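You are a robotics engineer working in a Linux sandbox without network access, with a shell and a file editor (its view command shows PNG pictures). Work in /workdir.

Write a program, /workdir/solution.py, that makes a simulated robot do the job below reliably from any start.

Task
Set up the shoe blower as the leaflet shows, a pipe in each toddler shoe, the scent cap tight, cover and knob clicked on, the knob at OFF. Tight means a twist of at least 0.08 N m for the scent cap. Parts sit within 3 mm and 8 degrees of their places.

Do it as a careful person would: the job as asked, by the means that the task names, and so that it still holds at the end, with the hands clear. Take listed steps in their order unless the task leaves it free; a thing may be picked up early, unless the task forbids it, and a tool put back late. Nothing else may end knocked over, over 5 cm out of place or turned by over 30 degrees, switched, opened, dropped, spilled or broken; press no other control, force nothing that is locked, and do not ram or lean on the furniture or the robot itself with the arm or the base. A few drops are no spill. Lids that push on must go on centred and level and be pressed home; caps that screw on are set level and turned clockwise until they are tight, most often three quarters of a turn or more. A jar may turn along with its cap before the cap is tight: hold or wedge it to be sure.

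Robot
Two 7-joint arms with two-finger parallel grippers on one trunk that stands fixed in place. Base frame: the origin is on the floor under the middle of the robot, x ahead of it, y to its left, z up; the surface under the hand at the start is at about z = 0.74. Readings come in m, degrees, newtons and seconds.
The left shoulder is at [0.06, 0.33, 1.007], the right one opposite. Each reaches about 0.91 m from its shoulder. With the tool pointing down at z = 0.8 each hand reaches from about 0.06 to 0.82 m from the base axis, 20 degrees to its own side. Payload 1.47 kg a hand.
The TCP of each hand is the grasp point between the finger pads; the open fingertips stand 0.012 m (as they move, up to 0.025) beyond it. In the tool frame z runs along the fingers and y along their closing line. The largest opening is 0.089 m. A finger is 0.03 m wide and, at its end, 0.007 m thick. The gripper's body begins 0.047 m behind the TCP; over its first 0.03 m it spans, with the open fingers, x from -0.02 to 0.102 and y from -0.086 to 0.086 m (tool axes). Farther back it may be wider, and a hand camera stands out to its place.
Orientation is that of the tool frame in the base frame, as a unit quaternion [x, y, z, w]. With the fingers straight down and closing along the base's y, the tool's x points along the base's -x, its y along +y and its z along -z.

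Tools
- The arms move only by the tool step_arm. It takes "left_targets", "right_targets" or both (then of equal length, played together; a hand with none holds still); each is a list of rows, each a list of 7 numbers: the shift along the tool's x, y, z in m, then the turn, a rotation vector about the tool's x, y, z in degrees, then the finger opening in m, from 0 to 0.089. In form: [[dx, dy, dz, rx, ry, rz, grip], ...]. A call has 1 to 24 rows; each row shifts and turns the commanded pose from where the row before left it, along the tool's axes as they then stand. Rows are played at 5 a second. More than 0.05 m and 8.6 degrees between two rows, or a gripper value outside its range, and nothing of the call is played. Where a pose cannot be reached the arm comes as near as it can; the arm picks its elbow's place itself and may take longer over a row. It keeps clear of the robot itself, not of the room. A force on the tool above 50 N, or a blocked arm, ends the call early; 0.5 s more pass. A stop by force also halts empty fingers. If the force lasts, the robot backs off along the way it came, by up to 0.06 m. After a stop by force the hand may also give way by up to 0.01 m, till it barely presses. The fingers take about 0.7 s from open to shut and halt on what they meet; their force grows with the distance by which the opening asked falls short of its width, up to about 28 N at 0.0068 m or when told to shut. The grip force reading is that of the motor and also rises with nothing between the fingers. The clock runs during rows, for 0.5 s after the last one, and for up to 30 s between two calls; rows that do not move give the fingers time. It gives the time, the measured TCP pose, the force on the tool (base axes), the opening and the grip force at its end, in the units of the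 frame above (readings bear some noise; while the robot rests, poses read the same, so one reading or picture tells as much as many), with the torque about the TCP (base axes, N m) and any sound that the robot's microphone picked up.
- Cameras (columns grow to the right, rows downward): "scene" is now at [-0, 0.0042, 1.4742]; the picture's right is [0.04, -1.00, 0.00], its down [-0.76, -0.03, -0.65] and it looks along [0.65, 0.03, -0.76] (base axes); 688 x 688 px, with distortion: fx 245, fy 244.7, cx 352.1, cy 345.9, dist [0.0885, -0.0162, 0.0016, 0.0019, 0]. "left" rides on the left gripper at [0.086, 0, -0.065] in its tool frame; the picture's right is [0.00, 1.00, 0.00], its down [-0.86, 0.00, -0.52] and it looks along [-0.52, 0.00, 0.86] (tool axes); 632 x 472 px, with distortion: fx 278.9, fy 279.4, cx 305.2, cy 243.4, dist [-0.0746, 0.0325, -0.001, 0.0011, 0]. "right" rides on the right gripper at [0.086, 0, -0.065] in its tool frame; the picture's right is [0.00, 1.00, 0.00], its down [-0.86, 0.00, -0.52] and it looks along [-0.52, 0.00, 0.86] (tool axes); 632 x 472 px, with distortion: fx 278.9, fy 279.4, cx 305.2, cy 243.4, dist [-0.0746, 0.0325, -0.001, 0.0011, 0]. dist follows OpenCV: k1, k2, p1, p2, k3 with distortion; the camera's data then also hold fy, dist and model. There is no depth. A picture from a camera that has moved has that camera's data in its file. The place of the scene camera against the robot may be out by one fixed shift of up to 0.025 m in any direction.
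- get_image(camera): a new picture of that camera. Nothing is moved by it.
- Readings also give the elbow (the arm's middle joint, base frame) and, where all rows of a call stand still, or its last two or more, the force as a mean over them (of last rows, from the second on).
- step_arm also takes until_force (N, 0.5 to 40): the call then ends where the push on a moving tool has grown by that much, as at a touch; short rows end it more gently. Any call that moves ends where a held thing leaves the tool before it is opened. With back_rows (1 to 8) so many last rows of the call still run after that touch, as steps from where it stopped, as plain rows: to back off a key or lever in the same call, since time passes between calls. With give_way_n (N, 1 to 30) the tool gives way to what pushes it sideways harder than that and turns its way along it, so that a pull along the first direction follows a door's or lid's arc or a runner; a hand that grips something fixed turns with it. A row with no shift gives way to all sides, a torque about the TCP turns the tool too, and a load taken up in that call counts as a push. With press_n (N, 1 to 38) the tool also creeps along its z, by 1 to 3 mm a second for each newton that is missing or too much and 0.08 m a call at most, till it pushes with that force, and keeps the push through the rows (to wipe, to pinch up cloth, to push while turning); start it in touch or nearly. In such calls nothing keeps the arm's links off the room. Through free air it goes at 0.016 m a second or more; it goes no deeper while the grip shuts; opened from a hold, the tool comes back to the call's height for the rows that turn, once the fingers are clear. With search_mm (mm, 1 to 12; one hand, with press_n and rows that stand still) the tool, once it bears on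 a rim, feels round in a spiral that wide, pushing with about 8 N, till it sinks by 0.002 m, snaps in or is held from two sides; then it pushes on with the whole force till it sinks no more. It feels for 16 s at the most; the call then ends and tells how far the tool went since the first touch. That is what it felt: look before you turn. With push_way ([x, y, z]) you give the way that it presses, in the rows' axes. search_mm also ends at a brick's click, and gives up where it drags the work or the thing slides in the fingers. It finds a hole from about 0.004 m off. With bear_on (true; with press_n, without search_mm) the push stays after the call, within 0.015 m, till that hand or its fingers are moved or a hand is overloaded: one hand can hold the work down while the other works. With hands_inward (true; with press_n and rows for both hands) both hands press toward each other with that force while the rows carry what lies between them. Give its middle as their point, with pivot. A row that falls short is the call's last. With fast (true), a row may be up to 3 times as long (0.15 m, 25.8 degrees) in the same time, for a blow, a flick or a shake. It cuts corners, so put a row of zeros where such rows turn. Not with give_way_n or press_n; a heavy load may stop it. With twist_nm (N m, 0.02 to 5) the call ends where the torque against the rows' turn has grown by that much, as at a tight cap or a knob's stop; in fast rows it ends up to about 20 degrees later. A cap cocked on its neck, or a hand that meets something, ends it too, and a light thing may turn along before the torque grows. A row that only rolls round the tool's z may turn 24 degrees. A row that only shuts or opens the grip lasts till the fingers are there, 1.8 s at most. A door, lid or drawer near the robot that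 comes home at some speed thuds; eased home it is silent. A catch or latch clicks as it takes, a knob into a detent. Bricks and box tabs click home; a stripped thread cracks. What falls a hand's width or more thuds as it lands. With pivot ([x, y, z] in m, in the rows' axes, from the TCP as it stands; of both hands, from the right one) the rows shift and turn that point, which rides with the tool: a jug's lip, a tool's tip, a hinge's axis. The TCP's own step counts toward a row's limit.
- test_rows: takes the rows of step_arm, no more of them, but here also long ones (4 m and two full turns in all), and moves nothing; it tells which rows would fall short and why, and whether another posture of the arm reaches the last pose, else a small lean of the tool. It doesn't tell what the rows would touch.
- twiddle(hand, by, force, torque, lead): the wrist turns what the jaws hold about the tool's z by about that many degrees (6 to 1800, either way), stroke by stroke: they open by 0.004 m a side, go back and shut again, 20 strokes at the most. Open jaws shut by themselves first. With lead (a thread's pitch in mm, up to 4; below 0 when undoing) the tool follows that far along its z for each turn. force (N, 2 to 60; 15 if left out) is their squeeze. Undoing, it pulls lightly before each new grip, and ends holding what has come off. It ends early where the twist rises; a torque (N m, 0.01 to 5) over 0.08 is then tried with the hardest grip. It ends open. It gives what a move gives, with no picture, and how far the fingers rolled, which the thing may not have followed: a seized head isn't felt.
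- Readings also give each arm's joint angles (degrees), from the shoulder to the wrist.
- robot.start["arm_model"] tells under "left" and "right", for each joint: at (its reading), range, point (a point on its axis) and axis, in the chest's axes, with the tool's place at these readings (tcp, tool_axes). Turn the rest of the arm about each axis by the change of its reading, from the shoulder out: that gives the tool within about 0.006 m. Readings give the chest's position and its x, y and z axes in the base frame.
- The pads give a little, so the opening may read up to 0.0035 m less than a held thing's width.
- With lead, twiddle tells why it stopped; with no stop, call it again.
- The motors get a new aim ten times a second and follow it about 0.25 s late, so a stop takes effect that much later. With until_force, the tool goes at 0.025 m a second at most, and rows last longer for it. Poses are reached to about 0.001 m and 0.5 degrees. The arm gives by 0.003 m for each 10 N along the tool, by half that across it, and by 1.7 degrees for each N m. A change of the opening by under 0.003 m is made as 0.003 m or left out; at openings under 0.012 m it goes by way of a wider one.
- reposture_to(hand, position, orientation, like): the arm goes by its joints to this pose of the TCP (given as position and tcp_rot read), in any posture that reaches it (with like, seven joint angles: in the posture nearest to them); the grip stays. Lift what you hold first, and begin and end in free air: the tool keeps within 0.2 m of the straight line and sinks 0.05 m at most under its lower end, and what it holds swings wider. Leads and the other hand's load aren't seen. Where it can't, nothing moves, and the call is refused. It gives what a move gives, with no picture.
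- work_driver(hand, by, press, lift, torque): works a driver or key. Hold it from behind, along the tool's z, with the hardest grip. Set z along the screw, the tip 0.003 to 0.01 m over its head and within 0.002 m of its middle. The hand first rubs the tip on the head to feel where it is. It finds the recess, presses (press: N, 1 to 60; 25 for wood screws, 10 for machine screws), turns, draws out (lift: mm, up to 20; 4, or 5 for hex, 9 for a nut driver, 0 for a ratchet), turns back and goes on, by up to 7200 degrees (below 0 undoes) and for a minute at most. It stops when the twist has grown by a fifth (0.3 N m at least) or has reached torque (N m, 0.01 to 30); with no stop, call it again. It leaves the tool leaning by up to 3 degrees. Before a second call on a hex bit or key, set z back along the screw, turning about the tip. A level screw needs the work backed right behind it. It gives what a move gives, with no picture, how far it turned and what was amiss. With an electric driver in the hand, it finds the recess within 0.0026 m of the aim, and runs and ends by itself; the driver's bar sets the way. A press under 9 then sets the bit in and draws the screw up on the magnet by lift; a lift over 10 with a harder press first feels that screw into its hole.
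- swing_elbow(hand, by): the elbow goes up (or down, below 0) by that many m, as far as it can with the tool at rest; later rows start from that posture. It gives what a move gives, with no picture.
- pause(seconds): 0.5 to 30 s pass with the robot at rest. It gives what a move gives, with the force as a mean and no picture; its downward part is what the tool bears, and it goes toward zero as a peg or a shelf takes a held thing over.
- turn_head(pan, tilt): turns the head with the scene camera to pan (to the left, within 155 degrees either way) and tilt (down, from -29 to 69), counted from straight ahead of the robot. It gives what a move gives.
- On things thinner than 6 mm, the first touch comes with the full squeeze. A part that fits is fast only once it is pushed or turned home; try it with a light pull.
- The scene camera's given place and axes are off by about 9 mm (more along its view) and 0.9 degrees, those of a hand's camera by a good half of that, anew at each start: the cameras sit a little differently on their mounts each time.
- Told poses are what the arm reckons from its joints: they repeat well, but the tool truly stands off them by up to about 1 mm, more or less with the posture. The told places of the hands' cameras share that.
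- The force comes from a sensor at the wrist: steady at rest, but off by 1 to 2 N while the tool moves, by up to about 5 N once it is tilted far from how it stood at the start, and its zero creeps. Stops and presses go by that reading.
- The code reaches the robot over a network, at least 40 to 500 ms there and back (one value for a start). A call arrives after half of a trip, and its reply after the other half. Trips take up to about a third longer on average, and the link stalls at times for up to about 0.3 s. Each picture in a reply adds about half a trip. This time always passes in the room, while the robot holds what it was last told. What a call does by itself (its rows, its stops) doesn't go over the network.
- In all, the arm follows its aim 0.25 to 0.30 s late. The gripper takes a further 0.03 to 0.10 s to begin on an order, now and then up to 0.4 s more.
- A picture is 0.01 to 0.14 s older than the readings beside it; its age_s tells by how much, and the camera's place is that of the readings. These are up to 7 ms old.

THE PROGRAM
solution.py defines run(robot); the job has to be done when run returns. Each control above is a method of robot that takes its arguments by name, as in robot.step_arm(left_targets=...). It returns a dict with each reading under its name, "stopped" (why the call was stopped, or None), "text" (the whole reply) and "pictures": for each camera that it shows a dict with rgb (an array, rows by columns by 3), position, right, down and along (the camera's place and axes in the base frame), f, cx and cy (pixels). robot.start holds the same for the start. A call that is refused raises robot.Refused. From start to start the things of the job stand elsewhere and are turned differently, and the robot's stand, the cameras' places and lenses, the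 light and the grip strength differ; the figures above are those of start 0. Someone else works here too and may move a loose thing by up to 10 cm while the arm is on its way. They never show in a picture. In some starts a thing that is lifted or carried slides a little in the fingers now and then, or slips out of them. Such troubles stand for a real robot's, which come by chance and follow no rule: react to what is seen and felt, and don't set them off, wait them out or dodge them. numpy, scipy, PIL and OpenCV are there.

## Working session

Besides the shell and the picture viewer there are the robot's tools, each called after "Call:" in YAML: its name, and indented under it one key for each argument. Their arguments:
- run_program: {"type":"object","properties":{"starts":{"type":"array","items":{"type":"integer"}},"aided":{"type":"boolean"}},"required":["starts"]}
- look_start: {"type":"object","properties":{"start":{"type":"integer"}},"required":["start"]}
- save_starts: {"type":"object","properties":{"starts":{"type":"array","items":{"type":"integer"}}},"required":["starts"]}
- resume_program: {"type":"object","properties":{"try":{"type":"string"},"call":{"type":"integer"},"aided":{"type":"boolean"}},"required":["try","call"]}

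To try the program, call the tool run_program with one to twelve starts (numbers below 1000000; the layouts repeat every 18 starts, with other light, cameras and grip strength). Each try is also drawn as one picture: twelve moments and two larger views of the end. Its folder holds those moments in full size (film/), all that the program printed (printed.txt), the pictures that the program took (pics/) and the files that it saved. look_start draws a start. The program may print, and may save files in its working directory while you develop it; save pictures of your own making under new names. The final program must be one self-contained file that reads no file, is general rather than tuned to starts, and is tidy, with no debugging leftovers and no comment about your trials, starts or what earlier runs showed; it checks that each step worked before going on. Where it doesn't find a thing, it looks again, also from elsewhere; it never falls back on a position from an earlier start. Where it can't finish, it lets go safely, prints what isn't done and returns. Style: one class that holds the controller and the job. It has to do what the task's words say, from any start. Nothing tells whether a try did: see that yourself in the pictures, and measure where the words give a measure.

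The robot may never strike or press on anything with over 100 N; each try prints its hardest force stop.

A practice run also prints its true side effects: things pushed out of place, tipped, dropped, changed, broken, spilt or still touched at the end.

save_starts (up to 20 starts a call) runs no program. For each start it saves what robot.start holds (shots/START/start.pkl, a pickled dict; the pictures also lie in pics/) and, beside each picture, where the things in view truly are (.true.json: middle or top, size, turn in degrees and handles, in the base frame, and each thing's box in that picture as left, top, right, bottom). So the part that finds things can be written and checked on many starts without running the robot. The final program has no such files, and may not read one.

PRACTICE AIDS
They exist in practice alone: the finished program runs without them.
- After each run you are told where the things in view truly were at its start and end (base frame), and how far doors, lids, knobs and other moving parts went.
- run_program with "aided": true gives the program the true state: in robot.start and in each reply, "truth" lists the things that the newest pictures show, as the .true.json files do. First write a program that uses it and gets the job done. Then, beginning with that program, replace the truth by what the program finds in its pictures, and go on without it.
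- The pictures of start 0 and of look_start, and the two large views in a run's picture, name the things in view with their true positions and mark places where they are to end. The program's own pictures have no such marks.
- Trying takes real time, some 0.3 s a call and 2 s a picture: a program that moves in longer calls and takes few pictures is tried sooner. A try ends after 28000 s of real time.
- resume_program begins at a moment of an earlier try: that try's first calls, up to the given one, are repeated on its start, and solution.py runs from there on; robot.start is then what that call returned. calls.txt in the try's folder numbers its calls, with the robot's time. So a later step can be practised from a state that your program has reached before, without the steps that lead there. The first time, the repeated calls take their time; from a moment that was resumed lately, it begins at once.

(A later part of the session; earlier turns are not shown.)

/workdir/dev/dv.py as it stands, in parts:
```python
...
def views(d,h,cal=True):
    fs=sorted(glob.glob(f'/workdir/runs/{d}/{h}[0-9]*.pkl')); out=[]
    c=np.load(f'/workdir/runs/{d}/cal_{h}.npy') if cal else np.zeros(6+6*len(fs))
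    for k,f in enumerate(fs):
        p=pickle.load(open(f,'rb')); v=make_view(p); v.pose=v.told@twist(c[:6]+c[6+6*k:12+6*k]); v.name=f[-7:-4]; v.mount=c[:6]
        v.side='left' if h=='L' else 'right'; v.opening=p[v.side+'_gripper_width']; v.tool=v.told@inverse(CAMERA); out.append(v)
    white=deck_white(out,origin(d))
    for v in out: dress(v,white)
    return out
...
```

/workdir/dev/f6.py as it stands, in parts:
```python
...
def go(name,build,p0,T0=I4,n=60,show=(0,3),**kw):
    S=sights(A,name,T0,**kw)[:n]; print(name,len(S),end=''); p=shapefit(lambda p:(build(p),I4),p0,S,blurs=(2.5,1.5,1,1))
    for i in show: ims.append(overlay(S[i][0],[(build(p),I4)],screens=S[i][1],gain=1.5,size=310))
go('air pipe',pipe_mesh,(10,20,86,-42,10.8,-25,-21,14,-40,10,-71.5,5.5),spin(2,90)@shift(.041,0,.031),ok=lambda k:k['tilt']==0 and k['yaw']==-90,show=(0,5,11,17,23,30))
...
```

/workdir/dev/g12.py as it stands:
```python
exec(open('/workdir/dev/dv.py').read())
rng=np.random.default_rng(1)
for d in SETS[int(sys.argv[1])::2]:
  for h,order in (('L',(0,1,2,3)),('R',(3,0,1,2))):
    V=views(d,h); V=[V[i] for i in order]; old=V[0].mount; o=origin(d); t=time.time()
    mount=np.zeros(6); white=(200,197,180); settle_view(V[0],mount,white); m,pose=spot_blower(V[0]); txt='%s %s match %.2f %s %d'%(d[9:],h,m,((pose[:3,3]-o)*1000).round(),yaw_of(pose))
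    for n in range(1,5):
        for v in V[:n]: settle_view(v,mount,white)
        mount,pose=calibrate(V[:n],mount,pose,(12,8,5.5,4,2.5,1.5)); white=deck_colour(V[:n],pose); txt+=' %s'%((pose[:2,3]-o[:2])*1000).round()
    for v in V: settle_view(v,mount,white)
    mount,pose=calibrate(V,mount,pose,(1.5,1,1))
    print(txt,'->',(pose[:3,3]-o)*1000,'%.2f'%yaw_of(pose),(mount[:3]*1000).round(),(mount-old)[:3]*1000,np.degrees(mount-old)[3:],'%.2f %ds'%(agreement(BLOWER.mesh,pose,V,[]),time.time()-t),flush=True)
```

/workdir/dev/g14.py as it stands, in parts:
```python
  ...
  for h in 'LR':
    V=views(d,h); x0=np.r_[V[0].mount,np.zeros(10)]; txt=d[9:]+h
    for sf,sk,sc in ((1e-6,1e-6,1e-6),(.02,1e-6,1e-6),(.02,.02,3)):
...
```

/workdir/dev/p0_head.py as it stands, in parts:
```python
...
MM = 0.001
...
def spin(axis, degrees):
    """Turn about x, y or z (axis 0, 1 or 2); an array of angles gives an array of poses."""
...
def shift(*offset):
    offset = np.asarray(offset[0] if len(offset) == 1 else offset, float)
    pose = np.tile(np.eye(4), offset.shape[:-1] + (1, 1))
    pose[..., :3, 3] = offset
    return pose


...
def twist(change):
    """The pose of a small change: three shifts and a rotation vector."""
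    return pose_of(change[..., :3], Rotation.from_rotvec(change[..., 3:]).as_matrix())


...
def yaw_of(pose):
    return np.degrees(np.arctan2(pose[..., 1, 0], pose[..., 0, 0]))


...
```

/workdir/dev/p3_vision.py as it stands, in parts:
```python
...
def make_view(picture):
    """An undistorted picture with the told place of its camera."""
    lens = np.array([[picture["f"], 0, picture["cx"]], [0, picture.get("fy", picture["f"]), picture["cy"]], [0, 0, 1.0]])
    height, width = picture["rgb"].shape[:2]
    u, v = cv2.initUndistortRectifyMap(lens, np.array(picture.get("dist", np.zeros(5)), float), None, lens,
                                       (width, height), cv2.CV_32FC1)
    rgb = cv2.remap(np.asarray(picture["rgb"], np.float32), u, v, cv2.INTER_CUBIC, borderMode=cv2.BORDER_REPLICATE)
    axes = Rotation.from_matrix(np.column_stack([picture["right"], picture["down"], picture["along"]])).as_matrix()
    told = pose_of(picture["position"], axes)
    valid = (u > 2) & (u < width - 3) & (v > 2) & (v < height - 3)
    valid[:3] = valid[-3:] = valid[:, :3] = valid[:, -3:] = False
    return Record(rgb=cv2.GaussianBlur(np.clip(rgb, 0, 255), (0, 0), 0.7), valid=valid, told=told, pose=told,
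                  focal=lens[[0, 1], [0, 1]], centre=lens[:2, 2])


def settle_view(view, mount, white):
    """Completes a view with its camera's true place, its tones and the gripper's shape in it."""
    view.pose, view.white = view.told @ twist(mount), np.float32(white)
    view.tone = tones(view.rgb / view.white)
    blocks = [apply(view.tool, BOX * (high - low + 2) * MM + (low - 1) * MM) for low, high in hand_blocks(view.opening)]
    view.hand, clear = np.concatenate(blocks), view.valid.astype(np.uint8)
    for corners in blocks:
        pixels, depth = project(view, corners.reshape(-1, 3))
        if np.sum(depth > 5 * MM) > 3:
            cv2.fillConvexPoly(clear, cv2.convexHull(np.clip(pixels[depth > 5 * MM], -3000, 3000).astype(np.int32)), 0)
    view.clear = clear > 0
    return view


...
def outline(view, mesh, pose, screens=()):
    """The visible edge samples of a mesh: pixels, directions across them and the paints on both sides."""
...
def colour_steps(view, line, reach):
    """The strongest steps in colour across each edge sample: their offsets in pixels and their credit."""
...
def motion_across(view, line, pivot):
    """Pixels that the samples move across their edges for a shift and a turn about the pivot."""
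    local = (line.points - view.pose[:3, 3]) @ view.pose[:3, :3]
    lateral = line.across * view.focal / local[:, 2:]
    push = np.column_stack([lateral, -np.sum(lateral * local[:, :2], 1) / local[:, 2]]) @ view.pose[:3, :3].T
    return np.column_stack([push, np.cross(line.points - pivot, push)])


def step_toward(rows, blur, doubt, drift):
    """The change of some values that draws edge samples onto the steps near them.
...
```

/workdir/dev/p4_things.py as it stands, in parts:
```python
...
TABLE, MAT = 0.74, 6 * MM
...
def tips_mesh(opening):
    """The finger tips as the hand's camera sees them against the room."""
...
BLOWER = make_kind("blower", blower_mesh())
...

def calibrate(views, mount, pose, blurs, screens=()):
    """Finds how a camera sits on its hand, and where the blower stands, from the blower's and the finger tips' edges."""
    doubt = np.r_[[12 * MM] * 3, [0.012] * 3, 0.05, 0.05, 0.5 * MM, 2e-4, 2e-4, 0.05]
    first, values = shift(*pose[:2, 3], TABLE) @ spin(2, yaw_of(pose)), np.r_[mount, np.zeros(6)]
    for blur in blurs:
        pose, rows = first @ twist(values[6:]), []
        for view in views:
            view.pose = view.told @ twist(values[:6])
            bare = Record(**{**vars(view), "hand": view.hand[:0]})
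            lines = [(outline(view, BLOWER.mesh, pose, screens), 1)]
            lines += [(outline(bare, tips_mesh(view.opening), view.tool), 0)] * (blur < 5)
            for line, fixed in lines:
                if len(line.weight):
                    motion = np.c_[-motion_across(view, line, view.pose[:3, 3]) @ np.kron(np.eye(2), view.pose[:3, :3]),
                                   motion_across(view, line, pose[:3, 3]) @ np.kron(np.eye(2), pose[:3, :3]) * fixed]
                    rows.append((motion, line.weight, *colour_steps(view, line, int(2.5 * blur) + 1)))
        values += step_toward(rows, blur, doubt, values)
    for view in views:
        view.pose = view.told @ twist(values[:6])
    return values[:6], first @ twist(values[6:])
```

```bash
cd /workdir; python3 - <<'E'
s=open('dev/p4_things.py').read()
a=s.index('def calibrate')
s=s[:a]+'''def calibrate(views, errors, pose, blurs, screens=()):
    """Finds a camera's errors (of its place and lens), and where the blower stands, from its edges and the finger tips'."""
    doubt = np.r_[[10 * MM] * 3, [0.012] * 3, 0.01, 0.01, 2.5, 2.5, 0.05, 0.05, 0.5 * MM, 2e-4, 2e-4, 0.01]
    first, values = shift(*pose[:2, 3], TABLE) @ spin(2, yaw_of(pose)), np.r_[errors, np.zeros(6)]
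    for blur in blurs:
        pose, rows = first @ twist(values[10:]), []
        for view in views:
            correct(view, values[:10])
            bare = Record(**{**vars(view), "hand": view.hand[:0]})
            lines = [(outline(view, BLOWER.mesh, pose, screens), 1)]
            lines += [(outline(bare, tips_mesh(view.opening), view.tool), 0)] * (blur < 5)
            for line, fixed in lines:
                if len(line.weight):
                    motion = np.c_[-motion_across(view, line, view.pose[:3, 3]) @ np.kron(np.eye(2), view.pose[:3, :3]),
                                   (line.pixels - view.centre) * line.across, line.across,
                                   motion_across(view, line, pose[:3, 3]) @ np.kron(np.eye(2), pose[:3, :3]) * fixed]
                    rows.append((motion, line.weight, *colour_steps(view, line, int(2.5 * blur) + 1)))
        values += step_toward(rows, blur, doubt, values)
    return values[:10], first @ twist(values[10:])
'''
open('dev/p4_things.py','w').write(s)
s=open('dev/p3_vision.py').read()
s=s.replace('''def settle_view(view, mount, white):
    """Completes a view with its camera's true place, its tones and the gripper's shape in it."""
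    view.pose, view.white = view.told @ twist(mount), np.float32(white)
''','''def correct(view, errors):
    """Allows for a camera's errors: three shifts, three turns, two focal lengths and the picture's centre."""
    view.pose = view.told @ twist(errors[:6])
    view.focal, view.centre = view.lens.diagonal()[:2] * (1 + errors[6:8]), view.lens[:2, 2] + errors[8:]


def settle_view(view, errors, white):
    """Completes a view with its camera's true place, its tones and the gripper's shape in it."""
    correct(view, errors)
    view.white = np.float32(white)
''')
s=s.replace('''valid=valid, told=told, pose=told,
                  focal=lens[[0, 1], [0, 1]], centre=lens[:2, 2])''','''valid=valid, told=told, lens=lens)''')
open('dev/p3_vision.py','w').write(s)
s=open('dev/dv.py').read()
s=s.replace("v=make_view(p); v.pose","v=make_view(p); correct(v,np.zeros(10)); v.pose")
open('dev/dv.py','w').write(s)
s=open('dev/g12.py').read()
s=s.replace('mount=np.zeros(6)','mount=np.zeros(10)').replace("; txt+=' %s'%((pose[:2,3]-o[:2])*1000).round()","").replace("(1.5,1,1))","(2.5,1.5,1,1))\n    for v in V: settle_view(v,mount,white)")
s=s.replace("(mount-old)[:3]*1000,np.degrees(mount-old)[3:],","(mount[6:8]*100).round(1),mount[8:].round(1),").replace("txt='%s %s match %.2f %s %d'%(d[9:],h,m,((pose[:3,3]-o)*1000).round(),yaw_of(pose))","txt=d[9:]+h")
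open('dev/g12.py','w').write(s)
E
export OMP_NUM_THREADS=1; python3 dev/g12.py 0 & python3 dev/g12.py 1; wait
```

```text
1L -> [ 0.4  -0.38  0.92] -0.13 [-2.  1. -2.] [-0.3 -0.2] [-0.5 -0.7] 0.79 1s
11L -> [0.39 0.37 0.76] -0.02 [ 1.  1. 10.] [-0.4 -0.3] [-0.7 -1.4] 0.81 1s
1R -> [2.05 0.63 1.66] 0.15 [  4.  -3. -11.] [-0.7 -0.6] [ 0.7 -1.4] 0.74 1s
11R -> [-0.87 -1.08 -1.34] -0.01 [-4.  6. -3.] [0.2 0.3] [-0.6 -0.8] 0.78 1s
2L -> [ 0.12 -0.13  0.11] 0.04 [ 3.  4. -3.] [-0.1  0. ] [-0.4 -0.7] 0.84 1s
7L -> [ 0.17  0.16 -0.28] 0.02 [-0. -3. -0.] [0. 0.] [-0.3 -0.3] 0.82 1s
2R -> [0.47 0.89 1.46] 0.18 [-2. -3. -4.] [-0.8 -0.6] [ 0.4 -1.9] 0.77 1s
7R -> [ 0.39 -0.89  0.3 ] -0.01 [  4.   2. -11.] [-1.  -1.1] [-0.5 -2. ] 0.76 1s
18L -> [0.17 0.39 0.18] 0.01 [-1. -1. -0.] [-0.2 -0.1] [-0.6 -0.5] 0.81 1s
21L -> [0.54 0.33 0.23] 0.05 [ 4. -3.  8.] [-0.1  0. ] [-0.4 -0.7] 0.77 1s
18R -> [-0.23 -0.75 -0.21] 0.06 [ 1. -0. -7.] [0.1 0.1] [-0.6 -1.2] 0.74 1s
21R -> [-0.27  0.6  -1.36] -0.09 [  4.   6. -11.] [-1.8 -2. ] [-1.3 -3. ] 0.73 1s
23L -> [-0.26 -0.03  1.1 ] -0.08 [1. 2. 3.] [-0.6 -0.5] [-1.  -1.4] 0.81 1s
26L -> [ 0.39  0.01 -0.42] 0.08 [  1.  -1. -11.] [-1.6 -1.6] [-0.6 -3.1] 0.81 1s
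23R -> [ 0.15 -0.09  0.5 ] -0.02 [-3.  2. -7.] [-0.5 -0.3] [-0.  -1.8] 0.76 1s
26R -> [ 1.14 -0.1   0.56] -0.01 [2. 1. 1.] [-0.   0.1] [-0.4 -1.3] 0.75 1s
30L -> [0.22 1.2  0.67] 0.01 [5. 3. 8.] [-0.6 -0.3] [-1.1 -1.6] 0.82 1s
27L -> [ 0.6  -0.02  1.46] 0.08 [ 2. -1.  0.] [-0.6 -0.4] [-0.4 -1.7] 0.80 1s
30R -> [1.31 1.66 0.66] 0.07 [-2.  1.  1.] [-0.   0.1] [-0.3 -1.1] 0.74 1s
27R -> [ 0.44 -0.54  0.62] 0.11 [-6.  1.  3.] [-0.4 -0.3] [-0.1 -1.3] 0.76 1s
31L -> [0.21 0.31 0.26] 0.00 [-0. -1. -9.] [-0.3 -0.2] [-0.7 -0.8] 0.80 1s
32L -> [ 0.78 -0.84  2.68] -0.17 [ 4.  3. -0.] [-1.  -0.7] [-0.5 -3.1] 0.78 1s
31R -> [-0.63 -0.35  0.3 ] 0.03 [ 4.  3. -9.] [-0.2 -0.2] [-0.5 -0.9] 0.76 1s
32R -> [-0.62 -0.78 -0.53] 0.03 [ 3.  4. -2.] [0.1 0.1] [-0.7 -0.4] 0.79 1s
33L -> [0.32 0.96 0.02] 0.05 [ 2. -7. -7.] [-0.3 -0.4] [-0.8 -0.4] 0.78 1s
35L -> [ 0.53  1.06 -0.16] 0.08 [2. 6. 3.] [-0.   0.1] [-0.5 -0.4] 0.81 1s
33R -> [-0.13  0.57 -0.38] 0.01 [-7.  1. -5.] [0.2 0.3] [-0.5 -1. ] 0.76 1s
35R -> [ 0.38 -0.85  1.14] -0.06 [1. 6. 3.] [-0.2  0.2] [ 0.2 -2.3] 0.75 1s
```

```bash
cd /workdir; ls -la dev | head -60
```

```text
total 2876
drwxr-xr-x 2 agent agent    4096 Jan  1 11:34 .
drwxr-xr-x 8 agent agent    4096 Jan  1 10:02 ..
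-rw-r--r-- 1 agent agent    2639 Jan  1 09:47 base.py
-rw-r--r-- 1 agent agent    3963 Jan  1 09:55 cam.py
-rw-r--r-- 1 agent agent 2604303 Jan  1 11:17 colours.pkl
-rw-r--r-- 1 agent agent    9208 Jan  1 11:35 dv.py
-rw-r--r-- 1 agent agent     936 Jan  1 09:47 e1.py
-rw-r--r-- 1 agent agent    1793 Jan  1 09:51 e2.py
-rw-r--r-- 1 agent agent    1653 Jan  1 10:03 e3.py
-rw-r--r-- 1 agent agent    1204 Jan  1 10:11 e4.py
-rw-r--r-- 1 agent agent    1358 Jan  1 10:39 e5.py
-rw-r--r-- 1 agent agent    1371 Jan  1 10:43 e6.py
-rw-r--r-- 1 agent agent    1672 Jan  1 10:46 e7.py
-rw-r--r-- 1 agent agent    4166 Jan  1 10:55 e8.py
-rw-r--r-- 1 agent agent    3222 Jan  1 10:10 f1.py
-rw-r--r-- 1 agent agent    1065 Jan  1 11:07 f2.py
-rw-r--r-- 1 agent agent     341 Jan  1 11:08 f3.py
-rw-r--r-- 1 agent agent    1017 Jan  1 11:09 f4.py
-rw-r--r-- 1 agent agent     632 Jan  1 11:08 f5.py
-rw-r--r-- 1 agent agent    1274 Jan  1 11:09 f6.py
-rw-r--r-- 1 agent agent   39465 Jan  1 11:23 found.pkl
-rw-r--r-- 1 agent agent   19824 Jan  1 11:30 found0.pkl
-rw-r--r-- 1 agent agent   19497 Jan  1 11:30 found1.pkl
-rw-r--r-- 1 agent agent     470 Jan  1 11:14 g1.py
-rw-r--r-- 1 agent agent     636 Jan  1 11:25 g10.py
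-rw-r--r-- 1 agent agent    2106 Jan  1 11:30 g11.py
-rw-r--r-- 1 agent agent     872 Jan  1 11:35 g12.py
-rw-r--r-- 1 agent agent     671 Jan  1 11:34 g13.py
-rw-r--r-- 1 agent agent    1361 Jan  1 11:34 g14.py
-rw-r--r-- 1 agent agent     569 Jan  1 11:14 g2.py
-rw-r--r-- 1 agent agent     668 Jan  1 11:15 g3.py
-rw-r--r-- 1 agent agent    1334 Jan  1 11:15 g4.py
-rw-r--r-- 1 agent agent     532 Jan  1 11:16 g5.py
-rw-r--r-- 1 agent agent    1603 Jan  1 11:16 g6.py
-rw-r--r-- 1 agent agent     470 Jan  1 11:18 g7.py
-rw-r--r-- 1 agent agent    1396 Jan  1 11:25 g8.py
-rw-r--r-- 1 agent agent     728 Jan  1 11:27 g9.py
-rw-r--r-- 1 agent agent     668 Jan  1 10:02 k1.py
-rw-r--r-- 1 agent agent     891 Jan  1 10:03 k2.py
-rw-r--r-- 1 agent agent     393 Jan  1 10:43 k3.py
-rw-r--r-- 1 agent agent     509 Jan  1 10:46 k4.py
-rw-r--r-- 1 agent agent    1186 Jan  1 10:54 k5.py
-rw-r--r-- 1 agent agent     990 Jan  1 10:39 lay.py
-rw-r--r-- 1 agent agent     562 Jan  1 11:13 lay2.py
-rwxr-xr-x 1 agent agent     382 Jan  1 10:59 lg.sh
-rw-r--r-- 1 agent agent    1733 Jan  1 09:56 m1.py
-rw-r--r-- 1 agent agent    1865 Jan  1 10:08 m2.py
-rw-r--r-- 1 agent agent     532 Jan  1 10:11 m3.py
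-rw-r--r-- 1 agent agent     782 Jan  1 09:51 mont.py
-rw-r--r-- 1 agent agent    2960 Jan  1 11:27 p0_head.py
-rw-r--r-- 1 agent agent    3386 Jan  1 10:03 p1_kin.py
-rw-r--r-- 1 agent agent    5428 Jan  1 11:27 p2_mesh.py
-rw-r--r-- 1 agent agent   18114 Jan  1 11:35 p3_vision.py
-rw-r--r-- 1 agent agent   10705 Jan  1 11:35 p4_things.py
-rw-r--r-- 1 agent agent    1216 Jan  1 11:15 shoe.npy
-rw-r--r-- 1 agent agent    5289 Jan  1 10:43 x.py
```

```bash
cd /workdir/dev; cat p0_head.py p1_kin.py p2_mesh.py
```

```text
"""Sets up the shoe blower from its leaflet with two arms and their hand cameras."""
from itertools import product
from types import SimpleNamespace as Record

import cv2
import numpy as np
from scipy.ndimage import gaussian_filter, maximum_filter
from scipy.optimize import linear_sum_assignment
from scipy.spatial import cKDTree
from scipy.spatial.transform import Rotation

MM = 0.001
HANDS = ("left", "right")
UP = np.array([0.0, 0.0, 1.0])
OPEN = 0.089


# ---------------------------------------------------------------- poses (4 x 4 matrices)

def spin(axis, degrees):
    """Turn about x, y or z (axis 0, 1 or 2); an array of angles gives an array of poses."""
    angle = np.radians(degrees)
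    i, j = (axis + 1) % 3, (axis + 2) % 3
    pose = np.tile(np.eye(4), np.shape(angle) + (1, 1))
    pose[..., i, i] = pose[..., j, j] = np.cos(angle)
    pose[..., j, i] = np.sin(angle)
    pose[..., i, j] = -np.sin(angle)
    return pose


def shift(*offset):
    offset = np.asarray(offset[0] if len(offset) == 1 else offset, float)
    pose = np.tile(np.eye(4), offset.shape[:-1] + (1, 1))
    pose[..., :3, 3] = offset
    return pose


def pose_of(position, rotation):
    pose = shift(position)
    pose[..., :3, :3] = rotation
    return pose


def inverse(pose):
    back = np.swapaxes(pose[..., :3, :3], -1, -2)
    return pose_of(-(back @ pose[..., :3, 3:])[..., 0], back)


def apply(pose, points):
    return points @ np.swapaxes(pose[..., :3, :3], -1, -2) + pose[..., None, :3, 3]


def twist(change):
    """The pose of a small change: three shifts and a rotation vector."""
    return pose_of(change[..., :3], Rotation.from_rotvec(change[..., 3:]).as_matrix())


def unit(vectors):
    return vectors / np.maximum(np.linalg.norm(vectors, axis=-1, keepdims=True), 1e-12)


def wrap(degrees):
    return (degrees + 180.0) % 360.0 - 180.0


def gap(a, b):
    """Distance and angle in degrees between two poses."""
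    cosine = (np.sum(a[..., :3, :3] * b[..., :3, :3], axis=(-1, -2)) - 1) / 2
    return np.linalg.norm(a[..., :3, 3] - b[..., :3, 3], axis=-1), np.degrees(np.arccos(np.clip(cosine, -1, 1)))


def blend(a, b, share):
    turn = Rotation.from_matrix(a[:3, :3].T @ b[:3, :3]).as_rotvec()
    return pose_of(a[:3, 3] + share * (b[:3, 3] - a[:3, 3]), a[:3, :3] @ Rotation.from_rotvec(share * turn).as_matrix())


def turn_onto(a, b):
    """The least rotation that takes one direction onto another."""
    axis = np.cross(a, b)
    return Rotation.from_rotvec(unit(axis) * np.arctan2(np.linalg.norm(axis), a @ b)).as_matrix()


def tilt_of(pose):
    return np.degrees(np.arccos(np.clip(pose[..., 2, 2], -1, 1)))


def yaw_of(pose):
    return np.degrees(np.arctan2(pose[..., 1, 0], pose[..., 0, 0]))


def hand_at(position, heading=0.0, pitch=0.0):
    """Tool pose with the fingers down, leaning by pitch toward heading, the camera behind them."""
    return shift(position) @ spin(2, heading) @ spin(1, 180.0 - np.asarray(pitch))


# ---------------------------------------------------------------- the arms

SHOULDER = {"left": np.array([0.06, 0.33, 1.007]), "right": np.array([0.06, -0.33, 1.007])}
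SIDE = {"left": 1.0, "right": -1.0}
UPPER_ARM = np.array([0.0525, 0.0, 0.293])
FOREARM = np.array([-0.0775, 0.0, 0.3425])
WRIST = np.array([-0.076, 0.0, 0.2468])
LOWEST = np.array([-175.0, -116.0, -175.0, -3.0, -175.0, -95.0, -175.0])
HIGHEST = np.array([175.0, 118.0, 175.0, 181.0, 175.0, 178.0, 175.0])


def forward(hand, joints):
    """Tool pose and the chain of link ends (shoulder, elbow, wrist, flange) at these joint angles."""
    q = np.moveaxis(np.asarray(joints, float), -1, 0)
    roll = -SIDE[hand] * q
    elbow = shift(SHOULDER[hand]) @ spin(2, roll[0]) @ spin(1, q[1]) @ spin(2, roll[2]) @ shift(UPPER_ARM) @ spin(1, q[3])
    wrist = elbow @ shift(FOREARM) @ spin(2, roll[4]) @ spin(1, q[5])
    tool = wrist @ shift(WRIST) @ spin(2, roll[6] + 180.0)
    chain = [np.broadcast_to(shift(SHOULDER[hand]), tool.shape), elbow, elbow @ shift(FOREARM[0], 0, 0.06), wrist,
             tool @ shift(0, 0, -WRIST[2]), tool @ shift(0, 0, -0.13)]
    return tool, np.stack([link[..., :3, 3] for link in chain], -2)


def postures(hand, tools, step=4.0):
    """All postures that reach the tool poses, sampled along the last joint, each with its strain."""
    last = np.arange(-172.0, 172.1, step)
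    frame = np.asarray(tools)[..., None, None, :, :] @ spin(2, -180.0 - last)[:, None]
    axes = frame[..., :3, :3]
    wrist = frame[..., :3, 3] - axes @ WRIST - SHOULDER[hand]
    upper, fore = np.linalg.norm(UPPER_ARM), np.linalg.norm(FOREARM)
    straight = np.arctan2(UPPER_ARM[0], UPPER_ARM[2]) - np.arctan2(FOREARM[0], FOREARM[2])
    with np.errstate(invalid="ignore"):
        q4 = straight + np.arccos((np.sum(wrist ** 2, -1) - upper ** 2 - fore ** 2) / (2 * upper * fore))
        across = UPPER_ARM[0] * np.cos(q4) - UPPER_ARM[2] * np.sin(q4) + FOREARM[0]
        along = UPPER_ARM[0] * np.sin(q4) + UPPER_ARM[2] * np.cos(q4) + FOREARM[2]
        a, b, c = np.moveaxis((wrist[..., None, :] @ axes)[..., 0, :], -1, 0)
        q6 = np.array([1.0, -1.0]) * np.arccos(along / np.hypot(a, c)) - np.arctan2(a, c)
        q5 = np.arctan2(0.0, across) - np.arctan2(b, a * np.cos(q6) + c * np.sin(q6))
        q4, q5, q6 = np.degrees(np.broadcast_arrays(q4, q5, q6))
        arm = frame @ spin(1, -q6) @ spin(2, -q5) @ spin(1, -q4)
        q1 = np.degrees(np.arctan2(arm[..., 1, 2], arm[..., 0, 2]))
        q3 = np.degrees(np.arctan2(arm[..., 2, 1], -arm[..., 2, 0]))
        q = np.stack(np.broadcast_arrays(q1, tilt_of(arm), q3, q4, wrap(q5), wrap(q6), last[:, None]), -1)
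        q[..., ::2] *= -SIDE[hand]
        elbow = arm[..., :3, :3] @ UPPER_ARM
        outward = SIDE[hand] * np.sum(unit(np.cross(UP, wrist)) * arm[..., :3, 2], -1)
        margin = np.minimum(q - LOWEST, HIGHEST - q).min(-1)
        strain = (4 * (outward - 0.2) ** 2 + (q[..., 4] / 90) ** 2 + np.maximum(0, 1 - margin / 25) ** 2 * 2
                  + np.maximum(0, (60 - q4) / 20) ** 2 + np.maximum(0, (25 - q[..., 5]) / 30) ** 2
                  + np.maximum(0, 1 - q[..., 1] / 12) ** 2)
        usable = (margin > 4) & (q4 > 36) & (elbow[..., 2] > 0.02) & (outward > -0.45) & (np.abs(q[..., 4]) < 110)
    shape = q.shape[:-3] + (-1,)
    return q.reshape(shape + (7,)), np.where(usable, strain, np.inf).reshape(shape)


# ---------------------------------------------------------------- shapes (given in mm, kept in m)

ANY, CREAM, WHITE, BLACK, SLATE, GREY, ORANGE, GREEN, RED, BLUE, AZURE, PINK, SKY = range(13)
# For each paint, against the blower's cream: log red/green, log blue/green, their play, the least and most log light.
PALETTE = np.array([
    (0.0, 0.0, 99.0, -9.0, 9.0), (-0.01, 0.01, 0.035, -1.0, 0.4), (-0.02, 0.03, 0.09, -0.6, 0.4), (-0.04, 0.06, 0.06, -3.0, -1.05),
    (-0.03, 0.09, 0.04, -3.0, -0.7), (-0.08, 0.1, 0.035, -1.15, -0.2), (0.29, -0.52, 0.13, -1.3, 0.3), (-0.5, -0.2, 0.12, -1.4, 0.0),
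    (0.75, -0.02, 0.18, -1.1, 0.2), (-0.45, 0.5, 0.13, -1.1, 0.2), (-0.39, 0.32, 0.08, -1.0, 0.1), (0.4, 0.01, 0.13, -0.6, 0.3),
    (-0.29, 0.29, 0.08, -0.25, 0.4)], np.float32)


def spread_along(starts, ends, spacing):
    """Evenly spaced points on many segments, with the segment that each belongs to."""
    counts = np.ceil(np.linalg.norm(ends - starts, axis=1) / spacing - 1e-6).astype(int)
    owner = np.repeat(np.arange(len(counts)), counts)
    share = (np.arange(len(owner)) - np.repeat(np.cumsum(counts) - counts, counts) + 0.5) / counts[owner]
    return starts[owner] + share[:, None] * (ends - starts)[owner], owner


def loft(rings, paints, spacing=3 * MM):
    """A surface through closed rings: triangles, samples of its edges and samples of its skin."""
    rings = np.asarray(rings, float) * MM
    ahead = np.roll(rings, -1, 1)
    a, b, c, d = rings[:-1], ahead[:-1], ahead[1:], rings[1:]
    normals = unit(np.cross(c - a, d - b) * 1e6)
    paints = np.asarray(paints)
    paints = np.broadcast_to(paints[:, None] if paints.ndim == 1 else paints, a.shape[:2])
    padded, painted = np.concatenate([normals[:1], normals, normals[-1:]]), np.pad(paints, ((1, 1), (0, 0)))
    border = np.zeros(rings.shape[:2], bool)
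    border[[0, -1]] = True

    def both(around, lengthwise):
        return np.concatenate([x.reshape((-1,) + x.shape[2:]) for x in (around, lengthwise)])

    starts, ends = both(rings, d), both(ahead, a)
    sides = np.stack([both(padded[1:], normals), both(padded[:-1], np.roll(normals, 1, 1))], 1)
    coats = np.stack([both(painted[1:], paints), both(painted[:-1], np.roll(paints, 1, 1))], 1)
    sharp = (np.sum(sides[:, 0] * sides[:, 1], 1) < 0.75) | (coats[:, 0] != coats[:, 1]) | both(border, np.zeros(paints.shape, bool))
    points, edge = spread_along(starts, ends, spacing)
    length = np.linalg.norm(ends - starts, axis=1)[edge] / np.bincount(edge)[edge]

    triangles = np.concatenate([np.stack(t, 2).reshape(-1, 3, 3) for t in ((a, b, c), (a, c, d))])
    area = np.linalg.norm(np.cross(triangles[:, 1] - triangles[:, 0], triangles[:, 2] - triangles[:, 0]), axis=1) / 2
    count = int(np.ceil(area.sum() / spacing ** 2))
    face = np.searchsorted(np.cumsum(area), (np.arange(count) + 0.5) / count * area.sum())
    u, v = np.sqrt((np.arange(count) * 0.7548777 + 0.5) % 1), (np.arange(count) * 0.5698403 + 0.5) % 1
    skin = np.einsum("kn,nkj->nj", [1 - u, u * (1 - v), u * v], triangles[face])
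    quad = face % paints.size
    return Record(triangles=triangles[area > 1e-10], points=points, tangents=unit(ends - starts)[edge], sides=sides[edge],
                  coats=coats[edge], sharp=sharp[edge], length=length,
                  skin=skin, normals=normals.reshape(-1, 3)[quad], paints=paints.ravel()[quad])


def joined(*meshes):
    return Record(**{key: np.concatenate([vars(mesh)[key] for mesh in meshes]) for key in vars(meshes[0])})


def circle(radius, z=0.0, at=(0.0, 0.0), corners=28):
    angle = np.arange(corners) * 2 * np.pi / corners
    return np.column_stack([at[0] + radius * np.cos(angle), at[1] + radius * np.sin(angle), np.full(corners, z)])


def oblong(half_x, half_y, z, at=(0.0, 0.0)):
    return [[at[0] + i * half_x, at[1] + j * half_y, z] for i, j in ((1, -1), (1, 1), (-1, 1), (-1, -1))]


def lathe(profile, paints, at=(0.0, 0.0)):
    return loft([circle(radius, z, at) for radius, z in profile], paints)


def casing(profile, paints, at=(0.0, 0.0), spacing=3 * MM):
    return loft([oblong(half_x, half_y, z, at) for half_x, half_y, z in profile], paints, spacing)


def block(low, high, paint=ANY, spacing=3 * MM):
    (x, y, _), at = np.abs(np.subtract(high, low)) / 2, np.add(high, low) / 2
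    return casing([(0, 0, low[2]), (x, y, low[2]), (x, y, high[2]), (0, 0, high[2])], paint, at, spacing)


def stroke(corners, z, width, paint):
    """A printed closed line."""
    corners = np.asarray(corners, float)
    normal = unit(np.roll(corners, -1, 0) - corners) @ [[0, -1], [1, 0]]
    before = np.roll(normal, 1, 0)
    mitre = (normal + before) / (1 + np.sum(normal * before, 1))[:, None] * width / 2
    return loft([np.column_stack([corners + side * mitre, np.full(len(corners), z)]) for side in (1, -1)], paint)



def mirrored(half):
    """A smooth closed curve from points on its left half."""
    ring = np.r_[half, np.multiply(half[-2:0:-1], (1, -1, 1))][::-1]
    between = (9 * (ring + np.roll(ring, -1, 0)) - np.roll(ring, 1, 0) - np.roll(ring, -2, 0)) / 16
    return np.roll(np.stack([ring, between], 1).reshape(-1, 3), 2, 0)


def cord(path, radius, paint):
    """A thin tube along a path that runs nearly level."""
    side = unit(np.cross(UP, np.gradient(path, axis=0)))
    ring = circle(radius, corners=10)
    return loft(path[:, None] + ring[:, :1] * side[:, None] + ring[:, 1:2] * UP, paint, 4 * MM)
```

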